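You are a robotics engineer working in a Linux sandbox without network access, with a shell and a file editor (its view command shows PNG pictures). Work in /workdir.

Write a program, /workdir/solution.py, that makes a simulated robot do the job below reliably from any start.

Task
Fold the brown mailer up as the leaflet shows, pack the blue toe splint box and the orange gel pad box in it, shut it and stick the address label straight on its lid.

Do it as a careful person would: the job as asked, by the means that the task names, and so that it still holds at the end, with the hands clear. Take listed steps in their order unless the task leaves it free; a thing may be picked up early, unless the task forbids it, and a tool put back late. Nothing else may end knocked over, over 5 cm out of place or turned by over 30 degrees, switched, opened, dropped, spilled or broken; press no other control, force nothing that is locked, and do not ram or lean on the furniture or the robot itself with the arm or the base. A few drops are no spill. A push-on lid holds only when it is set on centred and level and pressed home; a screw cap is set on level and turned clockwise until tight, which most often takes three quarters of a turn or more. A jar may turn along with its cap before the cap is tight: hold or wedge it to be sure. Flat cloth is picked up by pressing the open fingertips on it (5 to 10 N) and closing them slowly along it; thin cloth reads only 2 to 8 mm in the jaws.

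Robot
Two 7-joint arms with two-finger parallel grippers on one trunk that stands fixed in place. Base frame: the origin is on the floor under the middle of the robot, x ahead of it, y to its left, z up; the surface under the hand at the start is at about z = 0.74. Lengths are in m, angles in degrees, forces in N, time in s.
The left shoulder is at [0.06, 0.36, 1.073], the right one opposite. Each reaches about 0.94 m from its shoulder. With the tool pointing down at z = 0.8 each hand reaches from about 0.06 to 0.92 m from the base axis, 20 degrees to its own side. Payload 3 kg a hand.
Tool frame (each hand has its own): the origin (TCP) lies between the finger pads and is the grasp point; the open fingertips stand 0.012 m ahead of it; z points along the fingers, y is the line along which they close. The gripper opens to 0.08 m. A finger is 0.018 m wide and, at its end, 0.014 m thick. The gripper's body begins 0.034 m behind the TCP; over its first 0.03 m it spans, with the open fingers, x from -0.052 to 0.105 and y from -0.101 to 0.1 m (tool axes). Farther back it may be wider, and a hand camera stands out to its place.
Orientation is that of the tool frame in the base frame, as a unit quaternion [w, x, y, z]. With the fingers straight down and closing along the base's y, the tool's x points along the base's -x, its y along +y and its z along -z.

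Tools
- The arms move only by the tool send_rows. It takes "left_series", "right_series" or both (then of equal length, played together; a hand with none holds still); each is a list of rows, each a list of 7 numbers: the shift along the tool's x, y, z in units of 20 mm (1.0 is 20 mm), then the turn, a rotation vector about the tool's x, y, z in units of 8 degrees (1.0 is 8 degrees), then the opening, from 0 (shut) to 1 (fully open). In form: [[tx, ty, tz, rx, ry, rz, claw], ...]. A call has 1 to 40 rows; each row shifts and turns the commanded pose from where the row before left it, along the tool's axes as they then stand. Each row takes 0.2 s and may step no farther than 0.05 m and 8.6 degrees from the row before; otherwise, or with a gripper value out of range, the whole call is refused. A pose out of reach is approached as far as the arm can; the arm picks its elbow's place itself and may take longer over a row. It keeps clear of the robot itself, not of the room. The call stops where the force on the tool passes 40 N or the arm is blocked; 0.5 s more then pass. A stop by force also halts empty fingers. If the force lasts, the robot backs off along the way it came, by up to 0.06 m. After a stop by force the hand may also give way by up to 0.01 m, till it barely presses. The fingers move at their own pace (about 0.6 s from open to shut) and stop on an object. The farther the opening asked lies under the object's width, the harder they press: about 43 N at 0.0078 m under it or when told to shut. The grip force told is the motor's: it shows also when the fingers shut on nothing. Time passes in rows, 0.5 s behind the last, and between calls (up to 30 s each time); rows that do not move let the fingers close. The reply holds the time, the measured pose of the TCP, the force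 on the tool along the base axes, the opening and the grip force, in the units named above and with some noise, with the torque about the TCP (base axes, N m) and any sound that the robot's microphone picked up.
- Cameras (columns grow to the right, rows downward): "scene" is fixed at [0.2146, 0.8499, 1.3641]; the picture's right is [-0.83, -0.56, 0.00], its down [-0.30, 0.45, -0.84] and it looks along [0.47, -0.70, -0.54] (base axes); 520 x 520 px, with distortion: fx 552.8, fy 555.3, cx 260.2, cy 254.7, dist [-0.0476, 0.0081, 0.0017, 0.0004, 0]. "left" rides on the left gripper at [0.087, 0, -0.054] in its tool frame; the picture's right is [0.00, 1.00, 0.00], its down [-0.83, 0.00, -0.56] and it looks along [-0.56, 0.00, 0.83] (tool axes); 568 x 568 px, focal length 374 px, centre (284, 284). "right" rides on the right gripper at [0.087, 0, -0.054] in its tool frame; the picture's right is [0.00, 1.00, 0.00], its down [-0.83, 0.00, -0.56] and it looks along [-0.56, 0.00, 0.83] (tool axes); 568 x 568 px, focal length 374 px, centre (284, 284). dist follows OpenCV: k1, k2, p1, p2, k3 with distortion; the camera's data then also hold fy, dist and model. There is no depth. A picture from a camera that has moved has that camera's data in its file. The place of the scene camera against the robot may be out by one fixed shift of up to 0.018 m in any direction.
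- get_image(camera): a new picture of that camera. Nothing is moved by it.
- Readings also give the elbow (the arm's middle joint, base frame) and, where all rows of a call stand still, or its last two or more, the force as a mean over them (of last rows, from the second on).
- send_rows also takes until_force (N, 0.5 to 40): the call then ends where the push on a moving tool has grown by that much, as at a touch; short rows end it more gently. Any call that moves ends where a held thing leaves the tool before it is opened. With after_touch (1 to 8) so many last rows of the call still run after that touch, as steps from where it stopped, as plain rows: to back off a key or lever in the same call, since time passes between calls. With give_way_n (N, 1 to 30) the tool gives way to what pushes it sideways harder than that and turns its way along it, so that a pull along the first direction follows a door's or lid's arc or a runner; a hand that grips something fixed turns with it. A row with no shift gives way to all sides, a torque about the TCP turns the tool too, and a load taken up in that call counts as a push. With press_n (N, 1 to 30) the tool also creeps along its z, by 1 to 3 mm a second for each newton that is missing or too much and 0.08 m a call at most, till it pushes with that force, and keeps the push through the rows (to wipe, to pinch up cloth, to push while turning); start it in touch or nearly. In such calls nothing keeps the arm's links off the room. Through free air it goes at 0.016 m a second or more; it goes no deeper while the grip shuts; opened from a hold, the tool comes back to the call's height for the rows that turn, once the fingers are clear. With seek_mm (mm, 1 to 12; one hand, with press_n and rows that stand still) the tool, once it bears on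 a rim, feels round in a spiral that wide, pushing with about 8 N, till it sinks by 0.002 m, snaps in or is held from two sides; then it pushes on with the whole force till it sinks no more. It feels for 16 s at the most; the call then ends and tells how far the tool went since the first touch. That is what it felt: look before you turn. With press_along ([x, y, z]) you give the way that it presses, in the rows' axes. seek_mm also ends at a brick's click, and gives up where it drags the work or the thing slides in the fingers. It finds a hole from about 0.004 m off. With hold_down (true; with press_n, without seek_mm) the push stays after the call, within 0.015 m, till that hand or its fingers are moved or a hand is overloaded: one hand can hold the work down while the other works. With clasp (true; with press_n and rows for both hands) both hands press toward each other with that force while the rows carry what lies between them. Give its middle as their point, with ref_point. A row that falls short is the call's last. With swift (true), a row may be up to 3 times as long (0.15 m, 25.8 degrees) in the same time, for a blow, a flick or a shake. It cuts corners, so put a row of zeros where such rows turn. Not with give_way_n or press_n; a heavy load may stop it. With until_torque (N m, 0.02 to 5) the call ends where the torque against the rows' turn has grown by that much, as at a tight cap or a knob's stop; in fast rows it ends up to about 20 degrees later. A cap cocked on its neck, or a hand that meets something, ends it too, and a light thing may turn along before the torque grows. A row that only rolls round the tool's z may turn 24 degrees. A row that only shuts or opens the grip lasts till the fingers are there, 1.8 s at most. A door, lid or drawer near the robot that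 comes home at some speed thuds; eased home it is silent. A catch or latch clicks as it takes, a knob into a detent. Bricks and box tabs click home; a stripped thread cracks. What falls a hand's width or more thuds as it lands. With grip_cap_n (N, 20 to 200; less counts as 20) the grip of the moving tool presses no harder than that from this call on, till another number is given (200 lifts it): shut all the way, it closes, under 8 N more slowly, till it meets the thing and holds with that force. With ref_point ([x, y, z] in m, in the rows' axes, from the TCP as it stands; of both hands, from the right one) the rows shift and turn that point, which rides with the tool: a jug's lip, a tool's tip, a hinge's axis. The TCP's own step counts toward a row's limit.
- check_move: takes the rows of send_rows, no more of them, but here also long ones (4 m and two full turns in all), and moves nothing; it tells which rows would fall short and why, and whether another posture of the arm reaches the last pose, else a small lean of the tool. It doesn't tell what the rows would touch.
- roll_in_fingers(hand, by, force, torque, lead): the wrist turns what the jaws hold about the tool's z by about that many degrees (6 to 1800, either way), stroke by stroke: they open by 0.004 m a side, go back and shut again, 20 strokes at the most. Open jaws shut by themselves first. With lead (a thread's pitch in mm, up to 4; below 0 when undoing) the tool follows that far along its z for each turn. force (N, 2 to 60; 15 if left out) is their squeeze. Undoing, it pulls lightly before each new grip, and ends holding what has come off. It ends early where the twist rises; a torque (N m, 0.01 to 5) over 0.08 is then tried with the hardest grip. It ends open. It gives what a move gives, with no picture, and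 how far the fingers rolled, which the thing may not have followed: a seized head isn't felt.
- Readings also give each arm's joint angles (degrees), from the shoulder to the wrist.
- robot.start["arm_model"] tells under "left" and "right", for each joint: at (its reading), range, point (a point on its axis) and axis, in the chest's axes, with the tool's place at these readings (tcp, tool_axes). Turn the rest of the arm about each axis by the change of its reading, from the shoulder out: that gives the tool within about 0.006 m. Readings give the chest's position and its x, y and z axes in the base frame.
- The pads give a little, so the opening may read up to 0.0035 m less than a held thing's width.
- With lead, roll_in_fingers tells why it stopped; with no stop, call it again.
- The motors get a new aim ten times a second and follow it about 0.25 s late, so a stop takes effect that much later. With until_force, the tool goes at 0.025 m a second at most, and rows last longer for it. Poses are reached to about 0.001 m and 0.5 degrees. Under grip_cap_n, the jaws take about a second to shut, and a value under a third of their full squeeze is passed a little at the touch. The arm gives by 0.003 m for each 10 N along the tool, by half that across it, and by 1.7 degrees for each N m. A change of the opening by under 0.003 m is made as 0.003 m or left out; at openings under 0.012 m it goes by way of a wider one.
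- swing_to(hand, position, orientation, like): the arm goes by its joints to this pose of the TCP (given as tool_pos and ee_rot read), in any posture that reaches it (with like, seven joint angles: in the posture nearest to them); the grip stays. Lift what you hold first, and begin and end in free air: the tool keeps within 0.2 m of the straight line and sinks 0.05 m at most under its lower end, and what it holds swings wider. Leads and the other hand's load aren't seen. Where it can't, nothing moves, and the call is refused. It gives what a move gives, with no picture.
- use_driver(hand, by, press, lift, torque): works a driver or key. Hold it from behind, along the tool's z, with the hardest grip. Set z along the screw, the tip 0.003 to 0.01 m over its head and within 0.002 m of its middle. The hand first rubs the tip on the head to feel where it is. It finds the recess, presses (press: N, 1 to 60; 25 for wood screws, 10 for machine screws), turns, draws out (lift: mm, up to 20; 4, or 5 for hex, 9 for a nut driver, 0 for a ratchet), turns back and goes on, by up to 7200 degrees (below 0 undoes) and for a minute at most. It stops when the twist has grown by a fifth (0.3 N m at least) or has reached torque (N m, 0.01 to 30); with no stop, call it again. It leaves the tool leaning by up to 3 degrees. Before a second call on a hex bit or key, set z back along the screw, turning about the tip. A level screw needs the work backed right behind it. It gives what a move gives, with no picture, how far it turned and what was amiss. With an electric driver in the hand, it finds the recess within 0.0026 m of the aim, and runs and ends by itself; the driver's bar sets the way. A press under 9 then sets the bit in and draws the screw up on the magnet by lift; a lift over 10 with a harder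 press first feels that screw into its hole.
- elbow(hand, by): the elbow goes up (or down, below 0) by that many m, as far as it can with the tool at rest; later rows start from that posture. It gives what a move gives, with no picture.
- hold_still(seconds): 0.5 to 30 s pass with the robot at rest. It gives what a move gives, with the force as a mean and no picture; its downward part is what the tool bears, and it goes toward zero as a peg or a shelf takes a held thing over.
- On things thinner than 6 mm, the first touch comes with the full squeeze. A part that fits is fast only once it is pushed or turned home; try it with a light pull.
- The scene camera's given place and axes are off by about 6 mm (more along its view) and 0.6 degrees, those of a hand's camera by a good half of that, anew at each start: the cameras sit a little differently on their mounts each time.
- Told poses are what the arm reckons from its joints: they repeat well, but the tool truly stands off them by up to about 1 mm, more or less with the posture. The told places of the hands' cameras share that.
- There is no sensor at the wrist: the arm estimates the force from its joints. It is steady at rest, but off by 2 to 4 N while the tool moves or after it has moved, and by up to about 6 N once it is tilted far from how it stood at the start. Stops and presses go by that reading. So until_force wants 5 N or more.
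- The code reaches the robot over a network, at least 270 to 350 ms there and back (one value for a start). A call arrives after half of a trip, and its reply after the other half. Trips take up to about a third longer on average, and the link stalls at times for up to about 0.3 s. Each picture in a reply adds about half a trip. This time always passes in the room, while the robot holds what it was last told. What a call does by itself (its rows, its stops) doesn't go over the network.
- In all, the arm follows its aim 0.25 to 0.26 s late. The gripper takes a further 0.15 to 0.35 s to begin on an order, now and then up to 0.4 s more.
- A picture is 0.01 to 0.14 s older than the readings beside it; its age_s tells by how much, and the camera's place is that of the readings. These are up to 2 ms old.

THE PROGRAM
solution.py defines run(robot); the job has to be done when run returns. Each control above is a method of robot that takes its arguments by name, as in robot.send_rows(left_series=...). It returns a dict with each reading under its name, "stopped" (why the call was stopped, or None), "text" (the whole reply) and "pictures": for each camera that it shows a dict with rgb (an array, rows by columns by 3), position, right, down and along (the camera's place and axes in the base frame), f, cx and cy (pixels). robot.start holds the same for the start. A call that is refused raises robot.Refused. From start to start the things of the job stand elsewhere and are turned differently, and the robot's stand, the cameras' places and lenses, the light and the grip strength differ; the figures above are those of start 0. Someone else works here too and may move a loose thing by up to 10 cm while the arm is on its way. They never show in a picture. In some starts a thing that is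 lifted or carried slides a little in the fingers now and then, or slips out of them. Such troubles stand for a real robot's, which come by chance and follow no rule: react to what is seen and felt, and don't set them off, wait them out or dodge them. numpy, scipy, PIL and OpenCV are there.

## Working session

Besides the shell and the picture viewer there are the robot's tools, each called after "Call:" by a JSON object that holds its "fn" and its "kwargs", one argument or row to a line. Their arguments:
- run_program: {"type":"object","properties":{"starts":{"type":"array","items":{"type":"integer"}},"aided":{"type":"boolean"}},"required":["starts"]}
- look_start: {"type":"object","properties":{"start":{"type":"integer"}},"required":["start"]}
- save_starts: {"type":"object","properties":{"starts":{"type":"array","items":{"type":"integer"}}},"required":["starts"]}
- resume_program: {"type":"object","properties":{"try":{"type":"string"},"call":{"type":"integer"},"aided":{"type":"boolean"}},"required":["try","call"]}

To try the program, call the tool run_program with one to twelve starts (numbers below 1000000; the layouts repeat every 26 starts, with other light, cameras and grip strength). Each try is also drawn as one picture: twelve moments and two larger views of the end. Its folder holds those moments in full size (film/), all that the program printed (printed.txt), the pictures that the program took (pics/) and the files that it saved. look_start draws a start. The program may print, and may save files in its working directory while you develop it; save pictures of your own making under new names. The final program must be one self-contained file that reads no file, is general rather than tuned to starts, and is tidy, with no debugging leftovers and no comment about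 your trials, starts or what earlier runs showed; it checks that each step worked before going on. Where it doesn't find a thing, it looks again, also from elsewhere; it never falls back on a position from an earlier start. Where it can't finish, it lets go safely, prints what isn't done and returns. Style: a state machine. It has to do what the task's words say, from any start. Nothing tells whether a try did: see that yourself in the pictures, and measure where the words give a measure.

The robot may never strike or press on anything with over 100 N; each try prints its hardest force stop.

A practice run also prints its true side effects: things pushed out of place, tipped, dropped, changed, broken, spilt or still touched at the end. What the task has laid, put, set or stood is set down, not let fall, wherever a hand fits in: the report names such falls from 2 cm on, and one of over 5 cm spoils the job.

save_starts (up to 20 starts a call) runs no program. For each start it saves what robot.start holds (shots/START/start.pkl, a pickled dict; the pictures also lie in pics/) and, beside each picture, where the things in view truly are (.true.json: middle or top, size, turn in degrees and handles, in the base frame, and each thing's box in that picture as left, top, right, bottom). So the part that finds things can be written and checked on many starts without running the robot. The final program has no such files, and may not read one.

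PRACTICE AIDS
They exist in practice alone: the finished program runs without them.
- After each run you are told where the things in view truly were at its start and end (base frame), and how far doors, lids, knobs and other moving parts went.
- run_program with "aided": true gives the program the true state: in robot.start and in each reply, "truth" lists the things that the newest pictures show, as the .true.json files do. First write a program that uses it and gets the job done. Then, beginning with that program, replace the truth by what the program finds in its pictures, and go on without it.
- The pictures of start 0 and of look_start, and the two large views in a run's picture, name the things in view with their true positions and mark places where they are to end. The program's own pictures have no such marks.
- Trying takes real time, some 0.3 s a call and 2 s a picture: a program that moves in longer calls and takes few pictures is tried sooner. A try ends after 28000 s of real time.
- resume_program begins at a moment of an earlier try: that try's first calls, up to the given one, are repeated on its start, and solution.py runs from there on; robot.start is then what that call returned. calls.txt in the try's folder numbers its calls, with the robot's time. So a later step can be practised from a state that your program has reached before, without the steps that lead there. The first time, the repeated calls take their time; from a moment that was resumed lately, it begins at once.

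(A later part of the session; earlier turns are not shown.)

```bash
cd /workdir && cat src/3_plan.py
```

```text
# ---------------------------------------------------------------- room on the table

PIVOT = 50                  # v of the middle of the flat blank
REACH = 780                 # how far from its shoulder an upright hand can work (mm)
# Seen from the point of the front edge at which the mailer is worked on (mm):
FEEDER_BAN = [(0, -385), (45, -385), (60, -300), (170, -300), (250, -255), (290, -150), (300, 0), (0, 0)]
GOODS_BAN = [(-50, 350), (0, 350), (140, 335), (330, 235), (420, 100), (420, -400), (-50, -400)]


def clearance(state, size, points):
    """How far (mm) the points are from an oblong thing."""
    beyond = abs(frame_of(state).of(points)[..., :2]) - np.array(size[:2]) / 2
    return np.linalg.norm(np.maximum(beyond, 0), axis=-1) + np.minimum(beyond.max(-1), 0)


def border(state, size):
    frame, corners = frame_of(state), np.array(oblong(-0.5, 0.5, -0.5, 0.5)) * size[:2]
    return np.array([frame.at(*(a + (b - a) * k)) for a, b in zip(corners, np.roll(corners, 1, 0)) for k in (0, 0.5)])


def depth_in(polygon, origin, points):
    """How deep (mm) the points reach into a polygon that is given from origin."""
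    return max(cv2.pointPolygonTest(np.float32(polygon), point, True)
               for point in ((points[:, :2] - origin) * 1000).tolist())


def line_to(state):
    """A frame at a thing, with u pointing away from the left shoulder, and how far (mm) it lies out of reach."""
    centre = frame_of(state).centre
    ahead, aside = (centre[:2] - SHOULDER['left']) * 1000
    return Frame(centre, np.degrees(np.arctan2(aside, ahead))), np.hypot(ahead, aside) - REACH


def glide(start, goal, step, swing, pivot=0):
    """Frames from start to goal, at most step mm and swing degrees apart, turning about (0, pivot)."""
    a, b = start.at(0, pivot)[:2], goal.at(0, pivot)[:2]
    count = 2 + int(max(np.linalg.norm(b - a) * 1000 / step, abs(goal.yaw - start.yaw) / swing))
    return [Frame(point - pivot / 1000 * ray(yaw + 90), yaw, start.side)
            for point, yaw in zip(np.linspace(a, b, count), np.linspace(start.yaw, goal.yaw, count))]


class Table:
    """The table's edges, the things on it and the lane (a y) in which the mailer is worked on."""

    def __init__(self, edge, left):
        self.edge, self.left = edge, left
        self.bounds = edge, edge + 0.55, -0.7, left
        self.things = {}
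        self.lane = None

    def others(self, name=None):
        return [(state, GOODS.get(other, FEEDER_SIZE)) for other, state in self.things.items() if other != name]

    def choose_lane(self):
        feeder = border(state_of(Frame(frame_of(self.things['feeder']).at(0, -15), self.things['feeder']['yaw'])),
                        (FEEDER_SIZE[0], FEEDER_SIZE[1] + 30))
        self.lane = min(np.arange(0.1, 0.245, 0.01), key=lambda y: max(0, depth_in(FEEDER_BAN, (self.edge, y), feeder)))

    def station(self, depth, yaw, side=1, right=0):
        return Frame((self.edge + depth / 1000, self.lane - right / 1000), yaw, side)

    def in_the_way(self, name, state):
        return depth_in(GOODS_BAN, (self.edge, self.lane), border(state, GOODS[name]))

    def parking(self, name, mailer):
        """The nearest place for a box that leaves the mailer room to turn."""
        own, blank = self.things[name], MAILER.footprint(mailer)

        def cost(state):
            rim = border(state, GOODS[name])
            reach = np.linalg.norm(frame_of(state).centre[:2] - SHOULDER['left']) * 1000
            faults = [self.in_the_way(name, state) + 10, 30 - clearance(state, GOODS[name], blank).min(),
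                      25 - (rim[:, 0].min() - self.edge) * 1000, 25 - (self.left - rim[:, 1].max()) * 1000,
                      (rim[:, 0].max() - self.edge) * 1000 - 420, 370 - reach, reach - 720]
            faults += [60 - clearance(other, size, rim).min() for other, size in self.others(name)]
            return 30 * np.maximum(faults, 0).sum() + apart(state, own)
        return min(({'x': x, 'y': y, 'yaw': yaw} for yaw in (own['yaw'], 0)
                    for x in self.edge * 1000 + np.arange(55, 400, 20)
                    for y in np.arange(self.left * 1000 - 55, self.lane * 1000 + 150, -20)), key=cost)

    def drag_risk(self, frames, rim):
        """How much a drag along these frames crowds the other things, and the best hand and u to press at."""
        points = np.array([frame.centre + rim @ frame.axes.T / 1000 for frame in frames])
        faults = [25 - clearance(state, size, points).min(1) for state, size in self.others()]
        faults += [(points[..., 0].max(1) - self.edge) * 1000 - 400,
                   [25 - (frame.at(0, PIVOT)[0] - self.edge) * 1000 for frame in frames]]
        grips = []
        for u, hand in itertools.product((124, -124), HANDS):
            spots = np.array([frame.at(u, 0) for frame in frames])
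            reach = np.linalg.norm(spots[:, :2] - SHOULDER[hand], axis=1) * 1000
            awkward = [62 - (spots[:, 0] - self.edge) * 1000, 330 - reach, reach - 760,
                       125 - clearance(self.things['feeder'], FEEDER_SIZE, spots)]
            grips.append((np.maximum(awkward, 0).sum() + reach.max() / 5000, hand, u))
        risk, hand, u = min(grips)
        return np.maximum(faults, 0).sum() + risk, hand, u

    def plan_drag(self, mailer, goal):
        """The first leg of the cheapest way to the goal, directly or by way of a turning place: its end, hand and u."""
        start = frame_of(mailer)
        rim = start.of(MAILER.footprint(mailer))[::3]

        def leg(a, b):
            frames = glide(a, b, 20, 6, PIVOT)
            risk, hand, u = self.drag_risk(frames, rim)
            return 10 + len(frames) + risk, b, hand, u
        ends = [Frame(goal.centre, start.yaw + wrap(goal.yaw - start.yaw, middle)) for middle in (-180, 180)]
        plans = [leg(start, end) for end in ends]
        if min(plan[0] - abs(plan[1].yaw - start.yaw) / 6 for plan in plans) > 25:
            for end, share, depth, aside in itertools.product(ends, (0, 0.3, 0.7, 1), (100, 145, 190), (-60, 0, 60)):
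                yaw = start.yaw + (end.yaw - start.yaw) * share
                via = Frame(self.station(depth, 0).at(0, aside)[:2] - PIVOT / 1000 * ray(yaw + 90), yaw)
                cost, *first = leg(start, via)
                plans.append((cost + leg(via, end)[0], *first))
        return min(plans, key=lambda plan: plan[0])[1:]


# ---------------------------------------------------------------- poses of the hands at the work

TIP_EDGE = (-9, 0, 0)       # the edge of the shut fingertips that faces away from the camera
BACK_SPAN, LID_SPAN = 61.4, 109.1
BACK_HINGE, LID_HINGE = np.array([56.5, 1.5]), np.array([57.3, 62.9])       # (v, w), the latter on the raised wall

# The shut fingers (u, v, w, lean) as they sweep an ear into the box.
EAR_SWEEPS = {
    'front ear': [(132, -90, 30, 6), (141, -61, 29, 6), (139, -45, 28, 6), (127, -31, 26, 6),
                  (112, -22, 25, 6), (95, -18, 25, 6), (82, -23, 25, 6), (73, -28, 25, 6)],
    'back ear': [(113, 128, 22, 53), (114, 110, 22, 53), (122, 96, 22, 49), (131, 79, 22, 44), (135, 58, 22, 44),
                 (128, 38, 22, 44), (111, 25, 22, 44), (92, 22, 22, 44), (82, 27, 22, 44), (76, 34, 22, 44)]}


def hands_of(frame):
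    """The hand that holds the mailer and the one that works at its +u end, with the front wall toward the robot."""
    return HANDS[::frame.side]


def flap_pose(frame, hinge, out, angle, radius, lean):
    """The shut fingers against the underside of a flap that points from hinge (u, v) toward out when it is flat."""
    reach, rise = radius * ray(angle) + CARD / 2 * ray(angle - 90)
    return frame.pose((*(hinge + reach * ray(out)), CARD / 2 + rise), out, lean, 0, TIP_EDGE)


def wing_pose(frame, angle, radius=44):
    """Once clear of the table the hand leans away from the robot, which keeps the two wrists apart."""
    return flap_pose(frame, (82, 192), 0, angle, radius, [np.interp(angle, (30, 100), k) for k in ((25, 17), (0, -17))])


def tuck_pose(frame, angle, radius=None):
    u, usual = np.interp(angle, (10, 70), (71, 32)), np.interp(angle, (-16, 10), (48, 44))
    return flap_pose(frame, (u, 227), 90, angle, radius or usual, (0, 25))


def front_pose(frame, angle, radius=48):
    return flap_pose(frame, (72, -56.5), -90, angle, radius, (0, -np.interp(angle, (0, 40, 90, 132), (25, 30, 40, 42))))


def tuck_pinch(frame, end, slope, gap=0):
    """The pinch on the tuck flap, which rises at slope from the lid's end (v, w from the foot of the back wall)."""
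    return frame.pose((0, *(BACK_HINGE + end + 19 * ray(slope))), 0, (0, 90 - slope), gap)


def front_pinch(frame, lean, gap=0):
    """The pinch on the front wall, which takes on the hand's lean along v."""
    return frame.pose((-60, -56.5 + 30.5 * np.tan(np.radians(lean[1])), 32), 180, lean, gap)


def side_pinch(frame, gap=0):
    return frame.pose((-89.8, -19, 48), -90, (0, -46), gap)


def ear_paths(frame, ear):
    """Poses that come in from the side, sweep an ear into the box and leave it there."""
    camera, away = (-90, (0, 0, 50)) if ear == 'front ear' else (180, (50, 0, 30))
    sweep = [frame.pose(key[:3], camera, (key[3], 0)) for key in EAR_SWEEPS[ear]]
    return ([frame.shifted(sweep[0], 55, 0, 110), frame.shifted(sweep[0], 20, 0, 35)], sweep,
            [*sweep[-2:-5:-1], frame.shifted(sweep[-4], *away), frame.shifted(sweep[-4], 110, -10, 100)])


def roll_paths(frame, sprung):
    """Poses that get under a side flap, raise it and tip its inner wall over with the back of a finger,
    and draw that wall down into the box with a finger's pad. A flap that has been rolled before and
    has sprung back halfway is swept upright by both fingers instead."""
    def back(u, v, w):
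        off_table = abs(frame.yaw + 90) - 16
        gap, lean, twist = (np.interp(w, (10, 70), ends) for ends in ((20, 50), (28, 35), (off_table, 0)))
        return frame.pose((u, v, w), twist - 90, lean * ray(twist), gap, (0, gap / 2 + 14.5, 0))

    def pad(u, w, lean=38, gap=60):
        return frame.pose((u, -6, w), -90, (lean, 0), gap, (0, gap / 2, 0))

    def raised(angle):
        reach, rise = np.interp(angle, (50, 90), (117, 108)) * ray(angle) + CARD / 2 * ray(angle - 90)
        return back(93.2 + reach, np.interp(angle, (25, 75), (-45, -8)), CARD / 2 + rise)
    down = [pad(*key) for key in ((64, 90, 33, 48), (61, 78, 28, 48), (59, 66, 22, 47), (58, 53, 14, 46),
                                  (60, 42, 7, 43), (66, 33, 2, 38), (73, 28, 0, 34))]
    if sprung:
        return [pad(200, 110), pad(200, 82), pad(160, 82)], [pad(135, 82)], [pad(53, 82)], down[1:]
    under = [back(234, -45, 20), back(234, -45, -12), back(213, -45, -12)]
    over = [back(94.7 + reach, -8, 62.6 + rise) for reach, rise in (46 * ray(angle) for angle in (102, 114, 126))]
    return under, arc(raised, -6, 90, 6), over, down


def wall_pose(frame, w, gap, u=90):
    """The fingers astride a side wall."""
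    return frame.pose((u, -2, w), -90, gap=gap)


def lid_pose(frame, slope, lean, gap):
    """One finger on the outside of the lid, which stands at slope (0 open, 180 shut), and the other ahead of it."""
    rear = LID_HINGE + 66 * ray(slope) + CARD / 2 * ray(slope - 90)
    return frame.pose((22, *(rear + gap / 2 * ray(180 - lean))), 0, (0, lean), gap)


def straddle_pose(frame, slope, bend, radius=34):
    """One finger on the lid and the other, radius from its end, on the tuck flap, which they keep bent."""
    rear = 66 * ray(slope) + CARD / 2 * ray(slope - 90)
    front = LID_SPAN * ray(slope) + radius * ray(slope + bend) + CARD / 2 * ray(slope + bend - 90)
    lean = min(58, wrap(180 - np.degrees(np.arctan2(*(front - rear)[::-1]))))
    gap = min(68, np.linalg.norm(front - rear))
    return frame.pose((22, *(LID_HINGE + front - gap / 2 * ray(180 - lean))), 0, (0, lean), gap)


def grasp_pose(state, gap):
    pose = frame_of(state).pose((0, 0, 9), 180, gap=gap)
    return pose.but(spin=wrap(pose.spin, -45, 180))


def hover_pose(state):
    """The open hand over a box, or as near it as the arm gets."""
    line, excess = line_to(state)
    return line.pose((-excess - 20, 0, 9), 180, gap=80) if excess > 0 else grasp_pose(state, 80)


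def packing_pose(frame, u, v, w, lean=0):
    return frame.pose((u, v, w), 180, (0, lean))


def tab_pose(frame, camera, v, w, gap=0):
    """The hand leaning far toward -v, with the tip of its lower finger at (0, v, w)."""
    return frame.pose((0, *((v, w) + gap / 2 * ray(60))), camera, (0, -60), gap)


def taking_paths(label, skew, camera):
    """Poses that get the fingers round the label's free end, askew to it by skew, and peel it off the feeder."""
    pose = partial(tab_pose, Frame(label.at(0, -LABEL_GRIP), label.yaw + skew), camera)
    return ([pose(-42, 170, 30), pose(-32, 70, 30), pose(-5, 65, 30)],
            [pose(0, 84), pose(-2, 95), pose(-12, 120), pose(-42, 190)])


def laying_paths(mailer, skew, camera, grip=(0, -LABEL_GRIP)):
    """Poses that bring the label, pinched at grip, over the lid, lay it down and slip the fingers off it."""
    pose = partial(tab_pose, Frame(mailer.at(grip[0], grip[1] + 5), mailer.yaw + skew), camera)
    return ([pose(7, 190), pose(7, 120)], [pose(7, 108), pose(7, 99), pose(3, 89), pose(-0.5, 79)],
            [pose(v, w, 24) for v, w in ((-0.5, 79), (-6, 79), (-12, 79), (-26, 79), (-51, 85), (-101, 150))])


def dab_pose(frame, v, w):
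    return frame.pose((0, v, w), 90, (0, 25), 0, (9, 0, 0))


def lookout(hand, spot, away=0.22):
    """A pose from which the hand's camera looks across spot from its own side."""
    tip = np.clip(spot[0], 0.48, 0.62), spot[1] + OUTWARD[hand] * away, TABLE + 0.27
    return Pose(tip, -90 * OUTWARD[hand], gap=80)


def overhead(spot, height, back=0.0, spin=0):
    """A pose above spot, drawn back toward the side of the camera."""
    return Pose((*(spot[:2] - back * ray(spin)), TABLE + height / 1000), spin, gap=80)
```

```bash
cd /workdir && sed -n 1,420p src/4_job.py
```

```text
# ---------------------------------------------------------------- the job

class State(Enum):
    SURVEY = 'find the things'
    CLEAR = 'move the two boxes out of the way'
    WINGS = 'crease the wings of the lid'
    TUCK = 'crease the tuck flap'
    BACK_WALL = 'raise the back wall'
    FRONT_WALL = 'raise the front wall'
    LEFT_EARS = 'fold the left ears in'
    RIGHT_EARS = 'fold the right ears in'
    RIGHT_WALL = 'roll the right wall in'
    LEFT_WALL = 'roll the left wall in'
    PACK_BLUE = 'pack the toe splint box'
    PACK_ORANGE = 'pack the gel pad box'
    SHUT = 'shut the lid'
    LABEL = 'lay the label on the lid'
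    DAB = 'press the label down'
    DONE = 'done'


TRIES = 4


def require(condition, trouble):
    if not condition:
        raise Setback(trouble)


class Job:
    """Each state looks, acts and checks, and returns the next one. After a Setback the hands
    are drawn clear and the state begins anew."""

    def __init__(self, robot):
        self.arms = Arms(robot)
        self.eyes = Eyes(self.arms)
        self.state, self.tries = State.SURVEY, 0
        self.table = self.mailer = None
        self.folding = {}           # the angles expected of the hinges that have been worked on since the last look
        self.taken_at = None        # the pose at which the left hand took the box that it carries
        self.aside = 0              # how far the mailer has been slid away from a box that lay too near it

    def run(self):
        while self.state is not State.DONE and self.tries < TRIES:
            try:
                self.step()
            except (Setback, self.arms.robot.Refused) as trouble:
                print('Could not %s: %s.' % (self.state.value, trouble))
                self.tries += 1
                self.draw_clear()
        states = list(State)
        undone = [state.value for state in states[states.index(self.state):-1]]
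        print('Not done: %s.' % '; '.join(undone) if undone else 'The mailer is packed, shut and labelled.')

    def step(self):
        if self.tries and self.table:
            self.watch()
        self.state, self.tries = getattr(self, self.state.name.lower())(), 0

    def draw_clear(self):
        """Sets down what is carried, opens the fingers and draws both hands back and then up."""
        arms = self.arms
        arms.bearing.clear()
        hands = sorted(HANDS, key=lambda hand: (arms.opening(hand) < 7, -arms.aim[hand].height))
        for rise, hand in itertools.product((False, True), hands):
            try:
                if hand == 'left' and self.taken_at:
                    self.put_down(self.taken_at, self.headroom())
                arms.aim[hand] = arms.measured(hand)
                if arms.aim[hand].height < 195 and rise:
                    arms.move(hand, arms.aim[hand].above(200), 20)
                elif arms.aim[hand].height < 195:
                    arms.grip(hand, max(arms.opening(hand), 30), grip_cap_n=200)
                    arms.move(hand, arms.aim[hand].backed(60), 12)
            except (Setback, arms.robot.Refused) as trouble:
                print('The %s hand is not clear: %s.' % (hand, trouble))

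    # ------------------------------------------------------------ looking

    def views_from(self, height=250, **poses):
        self.arms.travel(height, **poses)
        return self.eyes.views(list(poses))

    def scan(self):
        """Four views of the whole table, from other places at each new try."""
        dx, dy = 0.05 * ray(130 * self.tries) * bool(self.tries)
        return [view for x, left, right, spin in ((0.45, 0.35, -0.2, 0), (0.6, 0.33, -0.15, 60)) for view in
                self.views_from(left=overhead((x + dx, left + dy), 270, spin=spin),
                                right=overhead((x + dx, right + dy), 270, spin=-spin))]

    def look(self, views):
        found = track_mailer(views, self.mailer, self.folding)
        require(found, 'the mailer is not in sight')
        self.mailer, self.folding = found, {}

    def retire(self, *hands):
        """Takes these hands, or both, to the places from which they watch the mailer."""
        arms = self.arms
        goals = {hand: lookout(hand, frame_of(self.mailer).at(0, PIVOT)) for hand in hands or HANDS}
        arms.release({hand: arms.aim[hand].above(self.headroom(arms.aim[hand], goal)) for hand, goal in goals.items()})
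        for hand, goal in goals.items():
            arms.swing(hand, goal)

    def watch(self):
        """Looks at the mailer with both hands, if need be a second time from farther apart."""
        self.retire()
        views = self.eyes.views()
        try:
            self.look(views)
        except Setback:
            self.look(views + self.scan())

    def has_moved(self, views):
        """Whether somebody has moved the mailer; if so, its new place is noted."""
        found = track_mailer(views, self.mailer, {})
        require(found, 'the mailer is not in sight')
        moved = apart(found, self.mailer) > 10 or abs(found['yaw'] - self.mailer['yaw']) > 4
        if moved:
            self.mailer = found
        return moved

    def confirm(self, hand):
        require(not self.has_moved(self.eyes.views([hand])), 'the mailer has moved')

    def require_angle(self, hinge, low, high):
        name = hinge if isinstance(hinge, str) else hinge[0]
        require(low <= self.mailer[hinge] <= high, 'the %s stands at %.0f degrees' % (name, self.mailer[hinge]))

    def headroom(self, *poses):
        """A height at which the fingertips pass over the feeder and the mailer, or over its parts along these poses."""
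        corners = np.vstack(MAILER.solids(self.mailer))
        if poses:
            line = np.linspace(poses[0].tip, poses[-1].tip, 12)
            corners = corners[cdist(corners[:, :2], line[:, :2]).min(1) < 0.15]
        return max(120, (corners[:, 2].max(initial=0) - TABLE) * 1000 + 45)

    def survey(self):
        views = self.scan()
        mailer = search(MAILER, views, [view.brown for view in views], {'x': 620, 'y': 60, 'yaw': 0}, 264, 180, 12)
        middle = frame_of(mailer).at(0, PIVOT)
        across = self.views_from(**{hand: lookout(hand, middle, 0.14) for hand in HANDS})
        behind = self.views_from(200, **{hand: overhead((0.68, middle[1] + 0.15 * sense), 200, spin=-150 * sense)
                                         for hand, sense in OUTWARD.items()})
        every = views + across + behind
        masks = [view.brown for view in every]
        mailer, _ = fit(MAILER, every, masks, mailer, ROUGH, (24, 12))
        self.mailer, share = fit(MAILER, every, masks, mailer, ROUGH, (12, 6, 4, 3), self.eyes.mount)
        require(share > 0.7, 'the mailer is not in sight')
        edge = table_edge(views[:2] + across, 0, np.arange(0.3, 0.56, 0.001), np.arange(-0.4, 0.5, 0.004))
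        require(edge, "the table's front edge is not in sight")
        left = table_edge(views[2:3], 1, np.arange(0.5, 0.95, 0.002), np.arange(edge + 0.03, edge + 0.6, 0.004))
        require(left, "the table's left edge is not in sight")
        table = Table(edge, left)
        table.things = {name: find_good(views[::2], name, table.bounds) or find_good(every, name, table.bounds)
                        for name in GOODS}
        table.things['feeder'] = find_feeder(views[1::2], table.bounds)
        for name, state in table.things.items():
            require(state, 'the %s box is not in sight' % name)
        table.choose_lane()
        self.table = table
        return State.CLEAR

    # ------------------------------------------------------------ the two boxes

    def locate(self, name):
        """Hovers over a box till it is seen right below the left hand, in reach. Returns whether that came about."""
        things, bounds = self.table.things, self.table.bounds
        for _ in range(6):
            before, hover = things[name], hover_pose(things[name])
            views = self.views_from(self.headroom(), left=hover.above(self.headroom(hover)))
            found = find_good(views, name, bounds)
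            if not found:
                found = find_good(self.scan(), name, bounds)
                self.retire('right')
            if not found:
                break
            things[name] = found
            if apart(found, before) < 25:
                if line_to(found)[1] <= 0:
                    return True
                self.draw_near(name)
        return False

    def draw_near(self, name):
        """Draws a box into reach with the shut fingers pressed on its top; they get farther when they lean."""
        arms, state = self.arms, self.table.things[name]
        line, excess = line_to(state)
        touch, way = line.pose((-12, 0, GOODS[name][2] + 6), 0, (-26, 0), 0, TIP_EDGE), -excess - 25
        arms.travel(self.headroom(), left=touch.above(70))
        arms.feel('left', touch)
        arms.press('left', 10, 6)
        arms.move('left', line.shifted(arms.aim['left'], way), 6)
        arms.lift('left', 40)
        self.table.things[name] = state_of(Frame(line.at(way, 0), state['yaw']))

    def find(self, name):
        require(self.locate(name), 'the %s box is not in sight' % name)

    def pick(self, name):
        arms, state = self.arms, self.table.things[name]
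        room = min(clearance(other, size, border(state, GOODS[name])).min() for other, size in self.table.others(name))
        grasp = grasp_pose(state, 76 if room > 35 else 62)
        arms.travel(0, left=grasp.above(120))
        arms.feel('left', grasp.raised(35))
        require(lies_at(*self.eyes.views(['left']), name, state), 'the %s box has moved' % name)
        arms.feel('left', grasp)
        arms.grip('left', 0, grip_cap_n=20)
        require(abs(arms.opening('left') + 1.5 - GOODS[name][1]) < 4, 'the %s box is not in the fingers' % name)
        self.taken_at = arms.aim['left']
        self.carry(name, self.taken_at.raised(30))

    def carry(self, name, keys, step=20):
        self.arms.move('left', keys, step)
        if self.arms.opening('left') < GOODS[name][1] - 8:
            self.taken_at = None
            raise Setback('the %s box slipped out of the fingers' % name)

    def put_down(self, pose, height):
        arms, self.taken_at = self.arms, None
        arms.travel(height, left=pose.but(gap=0).raised(12))
        arms.move('left', pose.but(gap=0), 4, until_force=8)
        arms.grip('left', 66, grip_cap_n=200)
        arms.lift('left', 40)

    def clear(self):
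        table = self.table
        for name in sorted(GOODS, key=lambda name: -table.things[name]['y']):
            if table.in_the_way(name, table.things[name]) > -15:
                self.find(name)
            if table.in_the_way(name, table.things[name]) > 0:
                spot = table.parking(name, self.mailer)
                self.pick(name)
                self.carry(name, grasp_pose(spot, 0).raised(30))
                table.things[name] = spot
                self.put_down(grasp_pose(spot, 0), 0)
                self.find(name)
                require(table.in_the_way(name, table.things[name]) < 15, 'the %s box is still in the way' % name)
        return State.WINGS

    # ------------------------------------------------------------ the flat blank

    def place(self, goal, slack=1):
        """Drags the blank to goal and returns its frame there."""
        for _ in range(12):
            frame = frame_of(self.mailer, goal.side)
            off = [*(goal.centre - frame.centre)[:2] * 1000, wrap(goal.yaw - frame.yaw)]
            if (np.abs(off) < slack * np.array([3.5, 10, 1.5])).all():
                return frame
            self.drag(*self.table.plan_drag(self.mailer, goal))
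        raise Setback('the mailer does not come to its place')

    def drag(self, end, hand, u):
        """One stroke toward end, with the open fingers pressed on the card while the other hand watches."""
        arms, watcher = self.arms, other(hand)
        frames = glide(frame_of(self.mailer), end, 6, 1.8, PIVOT)
        frames = [frame for frame in frames if abs(frame.yaw - frames[0].yaw) < 101]
        spots, way = np.array([frame.at(u, 0) for frame in frames]), frames[-1].yaw - frames[0].yaw
        first = frames[0].pose((u, 0, 9), 90 if 'back' in self.mailer else 0, gap=78)
        outermost = max([*spots, frames[-1].at(0, PIVOT)], key=lambda spot: spot[1] * OUTWARD[watcher])
        near = np.linalg.norm(arms.aim[hand].tip - first.tip) < 0.06
        arms.travel(30 if near else self.headroom(), **{
            hand: first.but(spin=wrap(first.spin, SPIN_MID[hand] - way / 2, 180)),
            watcher: lookout(watcher, (frames[-1].at(0, PIVOT)[0], outermost[1]))})
        arms.press(hand, 21, 6)
        if not near:
            self.confirm(watcher)
        pressed, last = arms.aim[hand], spots[-1] - spots[-2]
        spots[-1] += 0.0025 * last / (np.linalg.norm(last) + 1e-4)        # the arm and the pads give a little
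        self.slide(hand, [pressed.but(tip=spot + UP * pressed.height / 1000,
                                      spin=pressed.spin + 1.06 * (frame.yaw - frames[0].yaw))
                          for spot, frame in zip(spots[1:], frames[1:])], frames[1:])
        arms.lift(hand, 30)
        self.look(self.eyes.views([watcher]))

    def slide(self, hand, poses, frames):
        """Takes the mailer along through its frames, and notes how far it has come even if the hand is stopped."""
        try:
            self.arms.move(hand, poses)
        finally:
            reached = cdist([self.arms.aim[hand].tip], [pose.tip for pose in poses]).argmin()
            self.mailer.update(state_of(frames[reached]))

    def approach(self, hand, keys):
        """The keys, led by a pose above the first to which the hand can swing from its lookout."""
        start = lookout(hand, frame_of(self.mailer).at(0, PIVOT))
        return [keys[0].above(self.headroom(start, keys[0]))] + keys

    def pin(self, hand, pose, force, work):
        """Holds the blank down with one hand, checks its place with the other and takes that to its work."""
        arms, work = self.arms, self.approach(other(hand), work)
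        self.retire()
        arms.enter(hand, self.approach(hand, [pose]), work)
        arms.move(hand, [pose.raised(50), pose], 25)
        arms.press(hand, force, 6)
        self.confirm(other(hand))
        arms.enter(other(hand), work)

    def crease(self, hand, hold, pose_at, length, deep, seconds, rest):
        """While the other hand presses at hold, gets under an overhanging flap and bends it to deep,
        so that it springs back to the angle in rest."""
        arms, outside, last = self.arms, pose_at(-16, length + 12), pose_at(60)
        self.pin(other(hand), hold, 21, [outside] + arc(pose_at, -16, deep, 20) + [last, last.above(120)])
        arms.move(hand, outside.raised(32))
        arms.feel(hand, outside)
        arms.move(hand, pose_at(-16), 12)
        self.folding = rest
        arms.move(hand, arc(pose_at, -16, deep))
        arms.wait(seconds)
        arms.move(hand, arc(pose_at, deep, 60))
        arms.lift(other(hand), 30)
        self.watch()

    def wings(self):
        for side in (1, -1):
            angle = self.mailer.get(('wing', side), 0)
            if angle < 79:
                frame = self.place(self.table.station(155, 90, side), 1.6)
                worker, holder = hands_of(frame)
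                hold = frame.pose((-44, 113, 10), 180, (-15 * (holder == 'right'), 0), 44)
                self.crease(worker, hold, partial(wing_pose, frame), 51, 151 if angle > 50 else 145, 5,
                            {('wing', side): 86})
        for side in (1, -1):
            self.require_angle(('wing', side), 79, 100)
        return State.TUCK

    def tuck(self):
        frame = self.place(self.table.station(32, 0, -1))
        hold = frame.pose((-20, 144, 12), -90, (0, -24), 50)
        self.crease('left', hold, partial(tuck_pose, frame), 55, 160, 10 + 8 * self.tries, {'tuck': 98})
        self.require_angle('tuck', 75, 115)
        return State.BACK_WALL

    def buckle(self, poses):
        """Pushes along the lid, pose by pose, till it gives way."""
        peak = 0
        for pose in poses:
            self.arms.move('left', pose, 12)
            push = np.linalg.norm(self.arms.force('left'))
            if push < peak - 8:
                return
            peak = max(peak, push)
        raise Setback('the lid does not bend back')

    def back_wall(self):
        """Led by the tuck flap, the lid and the back wall first rise as one. A push along them then bends
        the lid back, and the lid pushes the wall over far enough to stay upright. The right hand holds
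        the base down, first near the crease and then out of the wall's way."""
        arms, frame = self.arms, self.place(self.table.station(32, 0, -1), 3)

        def straight(*keys):
            return [tuck_pinch(frame, span * ray(rise), slope) for rise, span, slope in keys]

        def bent(*keys):
            return [tuck_pinch(frame, BACK_SPAN * ray(wall) + LID_SPAN * ray(lid), slope) for wall, lid, slope in keys]
        wall = self.mailer.get('back', 0)
        lid = wall + self.mailer.get('lid', 0)
        pinch = bent((wall, lid, min(lid + self.mailer['tuck'], 90)))[0].but(gap=42)
        rise = straight(*[key for key in ((7, 171, 90), (15, 171, 92), (25, 171, 95), (35, 171, 98), (48, 171, 95),
                                          (60, 171, 98), (68, 171, 90), (74, 171, 82)) if key[0] > wall])
        sink = straight((68, 171, 76), (60, 171, 70), (48, 171, 60), (35, 171, 52), (22, 171, 46))
        over = bent((90, 25, 70), (105, 33, 70), (120, 40, 68), (135, 44, 65), (150, 46, 65), (165, 48, 65))
        near, far = (frame.pose((-25, v, 12), -90, (0, -25), 80) for v in (-4, -26))
        self.pin('right', near, 22, [pinch.backed(50), pinch] + rise + sink + over)
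        arms.move('left', pinch.backed(50))
        arms.move('left', pinch, 12)
        self.pinch('left', 'the tuck flap', CARD)
        self.folding = {'back': 85, 'lid': -62, 'tuck': 49}
        if wall - lid < 25:
            arms.move('left', rise + rise[-1:] * 10 + sink, 12)
        arms.move('right', [near.raised(-2), far.raised(-2)], 8)
        arms.press('right', 22, 4)
        if wall - lid < 25:
            self.buckle(straight(*[(22, span, 46) for span in range(163, 126, -4)]))
            arms.move('left', bent((66, 3, 55), (78, 14, 66)), 6)
        arms.move('left', over, 6)
        arms.wait(15 + 5 * self.tries)
        arms.move('left', bent((150, 46, 65), (135, 42, 65), (115, 36, 68), (100, 31, 72), (88, 27, 78)), 6)
        arms.grip('left', 36)
        arms.move('left', arms.aim['left'].backed(50))
        arms.lift('right', 20)
        self.mailer.update({('back ear', side): -42 for side in (1, -1)})
        self.watch()
        self.require_angle('back', 68, 100)
        return State.FRONT_WALL

    def front_wall(self):
        frame = self.place(self.table.station(32, 0, -1), 3)
        hold = frame.pose((-111, 21, 10), 90, gap=80)
        self.crease('right', hold, partial(front_pose, frame), 60, 139, 28, {'front': 79})
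        self.require_angle('front', 62, 100)
        return State.LEFT_EARS

    # ------------------------------------------------------------ the ends

    def pinch(self, hand, what, thickness):
        self.arms.send({hand: [self.arms.aim[hand].but(gap=0)] * 3})
        require(abs(self.arms.opening(hand) - thickness) < 0.3 * thickness + 0.7, what + ' is not in the fingers')

    def way_out(self, pinch):
        return [pinch.backed(50), pinch.backed(50).above(self.headroom(pinch)).but(lean=(0, 0))]

    def let_go(self, hand):
        self.retire(other(hand))
        self.arms.grip(hand, 34)
        self.arms.move(hand, self.way_out(self.arms.aim[hand]), 20)

    def hold(self, goal, work=None, lean=(0, 0)):
        """Pinches the front wall with the holding hand of goal and slides the mailer there by it,
        in a posture that leaves the other hand room for its work."""
        arms, (hand, worker), frame = self.arms, hands_of(goal), frame_of(self.mailer, goal.side)
        steps = glide(frame, Frame(goal.centre, wrap(goal.yaw, frame.yaw)), 15, 6)
        poses, pinch = [front_pinch(step, lean) for step in steps], frame.shifted(front_pinch(frame, lean, 34), v=-4)
        self.retire()
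        arms.enter(hand, self.approach(hand, [pinch.backed(45)] + poses), work, self.way_out(poses[-1]))
        arms.move(hand, pinch.backed(45))
        self.confirm(worker)
        arms.move(hand, [pinch, front_pinch(frame, lean, 34)], 15)
        self.pinch(hand, 'the front wall', CARD)
```

```bash
cd /workdir && sed -n 420,800p src/4_job.py; cat dev.py
```

```text
        self.pinch(hand, 'the front wall', CARD)
        self.slide(hand, poses, steps)
        require(arms.opening(hand) > CARD / 2, 'the front wall slipped out of the fingers')

    def fold_ears(self, side):
        arms, station = self.arms, self.table.station
        frame = station(110, -90, side) if side < 0 else station(80, -105, side, -30)
        holder, hand = hands_of(frame)
        ways = {ear: ear_paths(frame, ear) for ear in EAR_SWEEPS}
        self.hold(frame, sum(ways['front ear'], []), (-22, -4))       # leaning out, so that the ear clears the base
        self.folding = {(ear, side): 83 for ear in ways}
        for ear, (come, sweep, leave) in ways.items():
            if self.mailer.get((ear, side), 0) < (70 if self.tries > 1 else 58):
                arms.enter(hand, come + sweep + leave)
                arms.move(hand, come[1])
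                arms.move(hand, sweep[0], 15)
                arms.move(hand, sweep[1:], 9)
                arms.wait(3 + 5 * self.tries)
                arms.move(hand, leave, 12)
                self.retire(hand)
        self.let_go(holder)
        self.watch()
        for ear in ways:
            self.require_angle((ear, side), 58, 180)

    def left_ears(self):
        self.fold_ears(-1)
        return State.RIGHT_EARS

    def right_ears(self):
        self.fold_ears(1)
        return State.RIGHT_WALL

    def roll_wall(self, side):
        arms, station, angle = self.arms, self.table.station, self.mailer.get(('outer', side), 0)
        if angle > 75 and 'click' in arms.heard:
            return
        frame = station(25, -90, side, 110) if side < 0 else station(80, -105, side)
        holder, hand = hands_of(frame)
        under, up, over, down = roll_paths(frame, sprung=angle > 35)
        out = [wall_pose(frame, 32, 34, 95), wall_pose(frame, 90, 34, 95), wall_pose(frame, 120, 34, 167)]
        way = [under[0].above(120), *under, *up, *over, *down, wall_pose(frame, 20, 34), *out]
        self.hold(frame, way, (-22, 0))
        arms.enter(hand, way)
        arms.move(hand, under[0])
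        arms.feel(hand, under[1])
        arms.move(hand, under[2], 12)
        self.folding = {(panel, side): 90 for panel in ('outer', 'top', 'inner')}
        arms.move(hand, up)
        arms.move(hand, over, 6)
        arms.move(hand, down, 6, 5)
        latched = self.latch(hand, frame)
        arms.move(hand, out, 12)
        self.let_go(holder)
        self.watch()
        require(latched, 'the tabs of the wall did not click home')
        self.require_angle(('outer', side), 75, 105)

    def latch(self, hand, frame):
        """Squeezes the double wall flat and bears down on it, with another gap between the fingers each time.
        Returns whether its tabs have clicked home."""
        arms = self.arms
        arms.heard = ''
        for gap in (8.7, 8.3, 9, 8, 8.5):
            arms.move(hand, wall_pose(frame, 26, 34), 6)
            arms.grip(hand, 0)
            arms.wait(6)
            arms.grip(hand, 16)
            arms.send({hand: [wall_pose(frame, 26, gap)] * 4})
            with suppress(Stopped):
                self.bear_down(hand)
            arms.move(hand, wall_pose(frame, 21, arms.aim[hand].gap), 4)
            arms.grip(hand, 34)
            if 'click' in arms.heard:
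                with suppress(Stopped):
                    arms.press(hand, 26, 2)
                    arms.wait(3)
                arms.lift(hand, 12)
                return True
        return False

    def bear_down(self, hand):
        """Presses the palm on the wall, while the fingers keep its tabs over their slots, till they click."""
        arms = self.arms
        arms.move(hand, arms.aim[hand].raised(-5), 3)
        for _ in range(11):
            missing = 33 - np.linalg.norm(arms.force(hand))
            if 'click' in arms.heard:
                break
            if missing > 2 and arms.aim[hand].height > 5:
                arms.move(hand, arms.aim[hand].raised(-min(missing / 4, 3)))
            else:
                arms.wait(2)

    def right_wall(self):
        self.roll_wall(1)
        return State.LEFT_WALL

    def left_wall(self):
        self.roll_wall(-1)
        self.mailer['back'] = 90
        return State.PACK_BLUE

    # ------------------------------------------------------------ packing, shutting and labelling

    def bring(self, goal):
        """Slides the folded mailer to goal, unless it is there, and returns its frame."""
        frame = frame_of(self.mailer)
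        if np.linalg.norm(goal.centre - frame.centre) > 0.015 or abs(wrap(goal.yaw - frame.yaw)) > 8:
            self.hold(goal.sided(-1))
            self.let_go('right')
            self.folding = {'lid': self.mailer['lid']}
            self.watch()
        return frame_of(self.mailer, goal.side)

    def packed(self, name, frame, under):
        """Whether the box is seen lying in the mailer."""
        x, y, _ = frame.at(0, 0)
        views = self.views_from(self.headroom(), left=frame.pose((30, -10, 200), 180, gap=80))
        return bool(find_good(views, name, (x - 0.04, x + 0.04, y - 0.05, y + 0.05), under))

    def make_room(self):
        """Slides the mailer away from a box that lies or leans beside it, and pushes one that hangs on its rim in."""
        self.aside = 100
        frame = self.bring(self.table.station(90, -90, right=self.aside))
        self.arms.travel(self.headroom(), left=packing_pose(frame, -155, 0, 120, -12))
        self.arms.feel('left', packing_pose(frame, -155, 0, 68, -12))
        self.arms.move('left', packing_pose(frame, -62, 0, 68, -12), 5, until_force=12)
        self.arms.move('left', self.arms.aim['left'].backed(50))
        return frame

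    def lay_flat(self, name, frame):
        """Tips the box over if it has come to stand or lean beside the mailer."""
        arms, spot = self.arms, frame.at(-240, 0)
        for heading in (75, 0, 40):
            views = [view for spin in (0, -90)
                     for view in self.views_from(self.headroom(), left=overhead(spot, 180, 0.14, spin))]
            middle = middle_of(views, name, spot)
            height = 0 if middle is None else frame.of(middle)[2]
            if height < 22:
                return
            start, end = (Frame(middle, heading).pose((u, 0, 1.1 * height), 180, gap=10) for u in (-62, 30))
            arms.travel(self.headroom(), left=start.above(125))
            arms.feel('left', start)
            arms.move('left', end, 5, until_force=12)
            self.table.things[name] = state_of(Frame(end.tip, 90))

    def pack(self, name, under):
        """Lays a box in the mailer, on the height under. It comes in from the side, below the open lid."""
        arms, frame = self.arms, self.bring(self.table.station(90, -90, right=self.aside))
        if not self.locate(name) or apart(self.table.things[name], self.mailer) < 220:
            frame = self.make_room()
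            if self.packed(name, frame, under):
                return
        if self.aside or self.tries:
            self.lay_flat(name, frame)
            self.find(name)
        self.pick(name)
        pose, (u, v, _) = partial(packing_pose, frame), frame.of(arms.aim['left'].tip)
        self.carry(name, [pose(min(u, -230), v, 42), pose(-210, 0, 45)])
        self.confirm('right')
        self.carry(name, [pose(-175, 0, 92, -12), pose(0, 0, 92, -12), pose(0, 2, max(42, under + 27), -8)], 36)
        arms.move('left', pose(0, 2, max(27, under + 12), -8), 5, until_force=10)
        self.taken_at = None
        arms.grip('left', GOODS[name][1] + 5.5, grip_cap_n=200)
        arms.move('left', [arms.aim['left'].backed(60), pose(-20, -35, 100).but(gap=60)], 15)
        require(self.packed(name, frame, under), 'the %s box is not in the mailer' % name)

    def pack_blue(self):
        self.pack('blue', CARD)
        return State.PACK_ORANGE

    def pack_orange(self):
        self.pack('orange', CARD + GOODS['blue'][2])
        return State.SHUT

    def shut(self):
        """The left hand raises the lid and bends the tuck flap between its fingers, so that the flap
        goes in behind the front wall. The right hand holds the mailer till the lid is upright."""
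        arms, slope, bent = self.arms, 90 + self.mailer['lid'], self.mailer['tuck'] - 5
        wide_open = slope < 90
        frame = self.bring(self.table.station(125, 0, -1)) if wide_open else frame_of(self.mailer, -1)
        pinch, first = side_pinch(frame, 24), straddle_pose(frame, slope, bent)
        come = self.approach('left', [first.backed(110), first.backed(35)])
        bend = [first] + [straddle_pose(frame, max(raised, min(slope, 128)), max(folded, bent)) for raised, folded in (
            (42, 52), (58, 57), (72, 62), (84, 72), (90, 88), (92, 104), (94, 126))]
        lower = [straddle_pose(frame, *key) for key in (
            (110, 126), (124, 126), (136, 126), (146, 124), (152, 122, 32), (157, 118, 29), (162, 112, 25))
            if key[0] > min(slope, 128)]
        close = [lid_pose(frame, *key) for key in ((163, -14, 64), (167, -6, 66), (173, 4, 66), (180, 8, 66))]
        self.retire()
        if wide_open:
            arms.enter('right', self.approach('right', [pinch.backed(70), pinch]), come + bend, [pinch.backed(100)])
            arms.move('right', [pinch.backed(70), pinch.backed(45)])
            self.confirm('left')
            arms.feel('right', pinch)
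            self.pinch('right', 'the side wall', 9)
        arms.enter('left', come + bend, after=lower + close)
        arms.move('left', come)
        self.folding = {'lid': 90, 'tuck': 90}
        arms.move('left', bend, 8)
        arms.wait(5 + 5 * self.tries)
        if wide_open:
            arms.grip('right', 20)
            arms.move('right', [pinch.backed(30), pinch.backed(100)], 25)
            arms.swing('right', lookout('right', frame.centre, 0.28))
        arms.move('left', lower, 5)
        arms.move('left', close, 4)
        arms.move('left', arms.aim['left'].raised(-6), 2)
        arms.wait(10)
        arms.move('left', arms.aim['left'].raised(30), 5)
        self.mailer.update({('wing', side): 90 for side in (1, -1)})
        self.watch()
        self.require_angle('lid', 84, 100)
        return State.LABEL

    def find_label(self):
        table = self.table
        for back, spin in ((0.03, 0), (0.05, 40), (0.05, -40)):
            spot = frame_of(table.things['feeder']).at(0, -LABEL_OUT)
            views = self.views_from(200, right=overhead(spot, 200, back, spin))
            table.things['feeder'] = find_feeder(views, table.bounds) or find_feeder(self.scan()[1::2], table.bounds)
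            require(table.things['feeder'], 'the feeder is not in sight')
            label = find_label(views, table.things['feeder'])
            if label:
                return frame_of(label)
        raise Setback('there is no label on the feeder')

    def label_on_lid(self):
        self.retire()
        views = self.eyes.views()
        self.look(views)
        return label_over_lid(views, frame_of(self.mailer), LID_HINGE[1])

    def take_label(self):
        """Takes the label in the way that the arm can follow best. Returns the skew and the side of the camera."""
        arms, label = self.arms, self.find_label()

        def keys(grasp):
            return sum([*taking_paths(label, *grasp), *laying_paths(frame_of(self.mailer), *grasp)], [])

        def merit(grasp):
            return max([own for own, _ in arms.courses('right', keys(grasp))], default=-np.inf) - abs(grasp[0]) / 5
        grasp = max(itertools.product((0, 15, -15, 30, -30), (0, 180)), key=merit)
        reach, peel = taking_paths(label, *grasp)
        arms.enter('right', keys(grasp))
        arms.move('right', reach[:2], 20)
        arms.feel('right', reach[2])
        arms.move('right', peel[:1] * 4 + peel[1:3], 4)
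        arms.move('right', peel[3])
        require(arms.opening('right') > 0.15, 'the label is not in the fingers')
        return grasp

    def label(self):
        """Sees how the label sits in the fingers, lays its far end on the lid and holds that while they let go."""
        if self.tries and self.label_on_lid():
            return State.DAB
        arms, (skew, camera) = self.arms, self.take_label()
        for _ in range(TRIES):
            frame = frame_of(self.mailer)
            hover, _, _ = laying_paths(frame, skew, camera)
            arms.move('right', hover)
            arms.enter('left', [lookout('left', frame.centre, 0.06), dab_pose(frame, 60, 90), dab_pose(frame, 30, 70)])
            views = self.eyes.views(['left'])
            if not track_mailer(views, self.mailer, {}):
                self.retire('left')
                views = self.eyes.views(['left'])
            if not self.has_moved(views):
                break
        held = Frame(hover[1].tip, frame.yaw)
        seen = label_over_lid(views, Frame(held.at(0, LABEL_GRIP), frame.yaw), hover[1].height, -32, skew)
        label = frame_of(seen) if seen else Frame(held.at(0, LABEL_GRIP), frame.yaw)
        _, lower, leave = laying_paths(frame, skew + frame.yaw - label.yaw, camera, label.of(held.centre))
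        arms.move('right', [lower[0].raised(12), lower[0]], 12)
        arms.move('right', lower[1:], 3)
        arms.move('left', [dab_pose(frame, 90, 150), dab_pose(frame, 60, 90), dab_pose(frame, 34, 70)], 15)
        arms.press('left', 9, 6)
        arms.move('right', leave[:4], 3)
        arms.move('right', leave[4:])
        arms.lift('left', 15)
        return State.DAB

    def dab(self):
        arms, frame = self.arms, frame_of(self.mailer)
        arms.travel(70, left=dab_pose(frame, 32, 75))
        for v in range(32, -41, -12):
            arms.move('left', dab_pose(frame, v, 70), 10)
            arms.press('left', 12, 7)
            arms.lift('left', 14)
        self.retire('left')
        arms.move('right', arms.aim['right'].above(240))
        label = self.label_on_lid()
        require(label, 'the label is not seen on the lid')
        require(apart(label, self.mailer) < 15, 'the label is not in the middle of the lid')
        require(abs(label['yaw'] - self.mailer['yaw']) < 4, 'the label is not straight')
        return State.DONE


def run(robot):
    Job(robot).run()
"""development harness: logs, snapshots and resumes for prog.py"""
import numpy as np, cv2, pickle, glob, os, time, traceback, builtins
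import prog as P
np.set_printoptions(precision=1,suppress=True,linewidth=200)
def log(*a,f='log.txt'):
    with open(f,'a') as o: builtins.print(*a,file=o)
def trace(*a): log(*a,f='trace.txt')
def both(*a): log(*a); trace('##',*a)
NAMES={'front wall':'front','back wall':'back','lid':'lid','tuck flap':'tuck'}
for s,n in ((1,'right'),(-1,'left')):
    for a,b in (('front ear','front ear'),('back ear','back ear'),('lid wing','wing'),('outer wall','outer'),('wall top','top'),('inner wall','inner')): NAMES[n+' '+a]=(b,s)
def short(k): return k if isinstance(k,str) else ('R' if k[1]>0 else 'L')+''.join(w[:3] if i else w[0] if ' ' in k[0] else w for i,w in enumerate(k[0].split()))
FINE=[1.5]
GOOD={'blue':'blue toe splint box','orange':'orange gel pad box'}
class Proxy:
    def __init__(s,robot):
        s.r=robot; s.start=robot.start; s.Refused=robot.Refused; s.truth={}; s.age={}; s.t=robot.start.get('time',0); s.shown={}; s.take(robot.start); s.job=None; s.n=0
    def take(s,r):
        s.t=r.get('time',s.t)
        for t in r.get('truth') or []: s.truth[t['name']]=t; s.age[t['name']]=s.t
    def angles(s): return {k:s.truth['brown mailer '+n]['now'] for n,k in NAMES.items() if 'brown mailer '+n in s.truth}
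    def pose(s):
        m=s.truth.get('brown mailer'); return m and (m['centre'][0]*1000,m['centre'][1]*1000,m['yaw'],m['tilt'])
    def call(s,name,**kw):
        r=getattr(s.r,name)(**kw); s.take(r); s.n+=1
        if name not in('get_image','check_move'):
            with open('moves.pkl','ab') as o: pickle.dump((name,kw,{k:v for k,v in r.items() if k not in('pictures','truth')}),o)
        if name in('send_rows','hold_still','swing_to','elbow'):
            o='%6.1f %s'%(s.t,'wait' if name=='hold_still' else '')
            fr=s.job and s.job.mailer and P.frame_of(s.job.mailer)
            for h in P.HANDS:
                if h+'_series' in kw or kw.get('hand')==h or name=='hold_still' and np.linalg.norm(r[h+'_force'])>4:
                    w,x,y,z=r[h+'_ee_rot']; tip=np.array(r[h+'_tool_pos'])+0.012*P.Rotation.from_quat([x,y,z,w]).as_matrix()[:,2]; F=np.array(r[h+'_force'])
                    if fr: tip=fr.of(tip); F=F@fr.axes
                    else: tip=tip*1000
                    o+=' %s%d (%.0f %.0f %.0f) F(%.0f %.0f %.0f) g%.1f'%(h[0].upper(),len(kw.get(h+'_series',())),*tip,*F,r[h+'_opening']*1000)
                    J=np.array(r[h+'_joint angles'])
                    if np.abs(J-s.shown.get(h,0)).max()>12: o+=' J'+','.join('%.0f'%x for x in J); s.shown[h]=J
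            a=s.angles()
            for k,v in a.items():
                if abs(v-s.shown.get(k,0))>=FINE[0]: o+=(' %s=%.0f' if FINE[0]>1 else ' %s=%.1f')%(short(k),v); s.shown[k]=v
            p=s.pose()
            if p and p!=s.shown.get('p'): o+=' M(%.0f %.0f %.0f t%.0f)'%p; s.shown['p']=p
            trace(o)
            for l in r['text'].split('\n'):
                if not l.startswith(('left_','right_','chest','time','stopped: None','stops so','left joints','right joints')) and l.strip(): both('  %.0f TEXT'%s.t,l[:220])
        if r.get('stopped') and 'limit' in r['stopped']: [s.r.get_image(camera=c) for c in ('scene','left','right')]
        if name=='check_move': trace('check',r['text'][:150])
        return r
    def __getattr__(s,name):
        if name.startswith('__'): raise AttributeError(name)
        return lambda **kw: s.call(name,**kw)
def install(R):
    os.makedirs('views',exist_ok=True); os.makedirs('snap',exist_ok=True); count=[0]; init=P.View.__init__
    def view(self,eyes,hand,picture,solids):
        init(self,eyes,hand,picture,solids); count[0]+=1; self.id=count[0]
        pickle.dump((hand,{**picture,'rgb':cv2.imencode('.png',picture['rgb'])[1]},solids,dict(eyes.mount),dict(eyes.white),dict(R.truth),{k:R.t-v for k,v in R.age.items()}),open('views/%03d.pkl'%self.id,'wb'))
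    P.View.__init__=view
    shares=[]; fit=P.fit
    def fit2(*a,**k):
        r=fit(*a,**k); shares.append(r[1]); return r
    P.fit=fit2
    def err(s,t,m=360): return 'NONE' if not s else '(%.0f %.0f %.1f)'%(s['x'],s['y'],s['yaw']) if not t else 'e(%.1f %.1f %.1f)'%(s['x']-t['centre'][0]*1000,s['y']-t['centre'][1]*1000,P.wrap(s['yaw']-t['yaw'],0,m))
    def ids(views): return ','.join(v.hand[0]+str(v.id) for v in views)
    def wrapfn(name,show):
        f=getattr(P,name)
        def g(views,*a):
            del shares[:]; t0=time.process_time(); r=f(views,*a)
            with open('looks.pkl','ab') as o: pickle.dump((name,[v.id for v in views],a,r),o)
            both('  %.0f %s %s q%s %.1fs'%(R.t,name[:5] if name[0]=='t' else name[5:],ids(views),'/'.join('%.2f'%q for q in shares[-3:]),time.process_time()-t0),show(r,*a)); return r
        setattr(P,name,g)
    def mailer(r,state,fresh):
        if not r: return 'NONE'
        a=R.angles(); old=lambda k:'?' if R.t-R.age['brown mailer '+[n for n in NAMES if NAMES[n]==k][0]]>4 else ''
        return '(%.0f %.0f %.1f) '%(r['x'],r['y'],P.wrap(r['yaw']))+(err(r,R.truth['brown mailer']) if R.truth else '')+''.join(' %s %.0f/%s'%(short(k),r[k],'%.0f%s'%(a[k],old(k)) if k in a else '-') for k in r if k in fresh or k in a and abs(a[k]-r[k])>8 and not old(k))
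    wrapfn('track_mailer',mailer)
    wrapfn('find_good',lambda r,n,*a:n+' '+err(r,R.truth.get(GOOD[n]),180))
    wrapfn('find_label',lambda r,*a:err(r,R.truth.get('address label')))
    wrapfn('label_over_lid',lambda r,f,*a:'NONE' if not r else 'dev(%.1f %.1f %.1f) droop %.0f '%(*f.of(P.frame_of(r).centre)[:2],r['yaw']-f.yaw,r['droop'])+err(r,R.truth.get('address label')))
    wrapfn('find_feeder',lambda r,*a:err(r,None))
    press=P.Arms.press
    def press2(self,*a):
        press(self,*a)
    P.Arms.press=press2
    P.print=lambda *a: (both('%.0f PRINT'%R.t,*a),builtins.print(*a))
def snapshot(job,name):
    a=job.arms; r=a.robot; a.robot=None; a.reply={k:v for k,v in a.reply.items() if k not in('pictures',)}
    pickle.dump((job,r.t,r.truth,r.age),open('snap/%s.pkl'%name,'wb')); a.robot=r
class Stop(BaseException): pass
def run(robot,resume=None,until=None,setup=None,tries=None,fine=1.5):
    FINE[0]=fine
    R=Proxy(robot); install(R); t0=time.time()
    if tries: P.TRIES=tries
    if resume:
        job,t,truth,age=min((pickle.load(open(f,'rb')) for r in resume[0].split(',') for n in resume[1].split(',') for f in glob.glob('/workdir/runs/%s*/snap/%s.pkl'%(r,n))),key=lambda s:abs(s[1]-R.t)); job.arms.robot=R; R.truth={**truth,**R.truth}; R.age={**age,**R.age}
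        both('resumed',t,R.t); job.__dict__.setdefault('folding',{})
    else: job=P.Job(R)
    R.job=job; step=P.Job.step
    def step2(self):
        name=self.state.name+(str(self.tries) if self.tries else ''); snapshot(self,name)
        both('== %s t%.1f real %.0f'%(name,R.t,time.time()-t0),'edge %.3f left %.3f lane %.2f'%(self.table.edge,self.table.left,self.table.lane) if name=='CLEAR' else '')
        if self.state.name in('PACK_ORANGE','SHUT'): both(*[(n,R.truth[g]['centre'],R.truth[g]['yaw'],R.truth[g].get('tilt')) for n,g in GOOD.items() if g in R.truth])
        if self.state.name==until: raise Stop
        step(self)
    P.Job.step=step2
    try:
        if isinstance(setup,str): exec(open('/workdir/tmp/%s.py'%setup).read(),{'job':job,'R':R,'P':P,'np':np,'both':both,'Stop':Stop})
        elif setup: setup(job,R)
        job.run()
    except Stop: pass
    except Exception: both(traceback.format_exc()[-900:])
    both('END t%.1f real %.0f'%(R.t,time.time()-t0),' '.join('%s=%.0f'%(short(k),v) for k,v in R.angles().items()))
```

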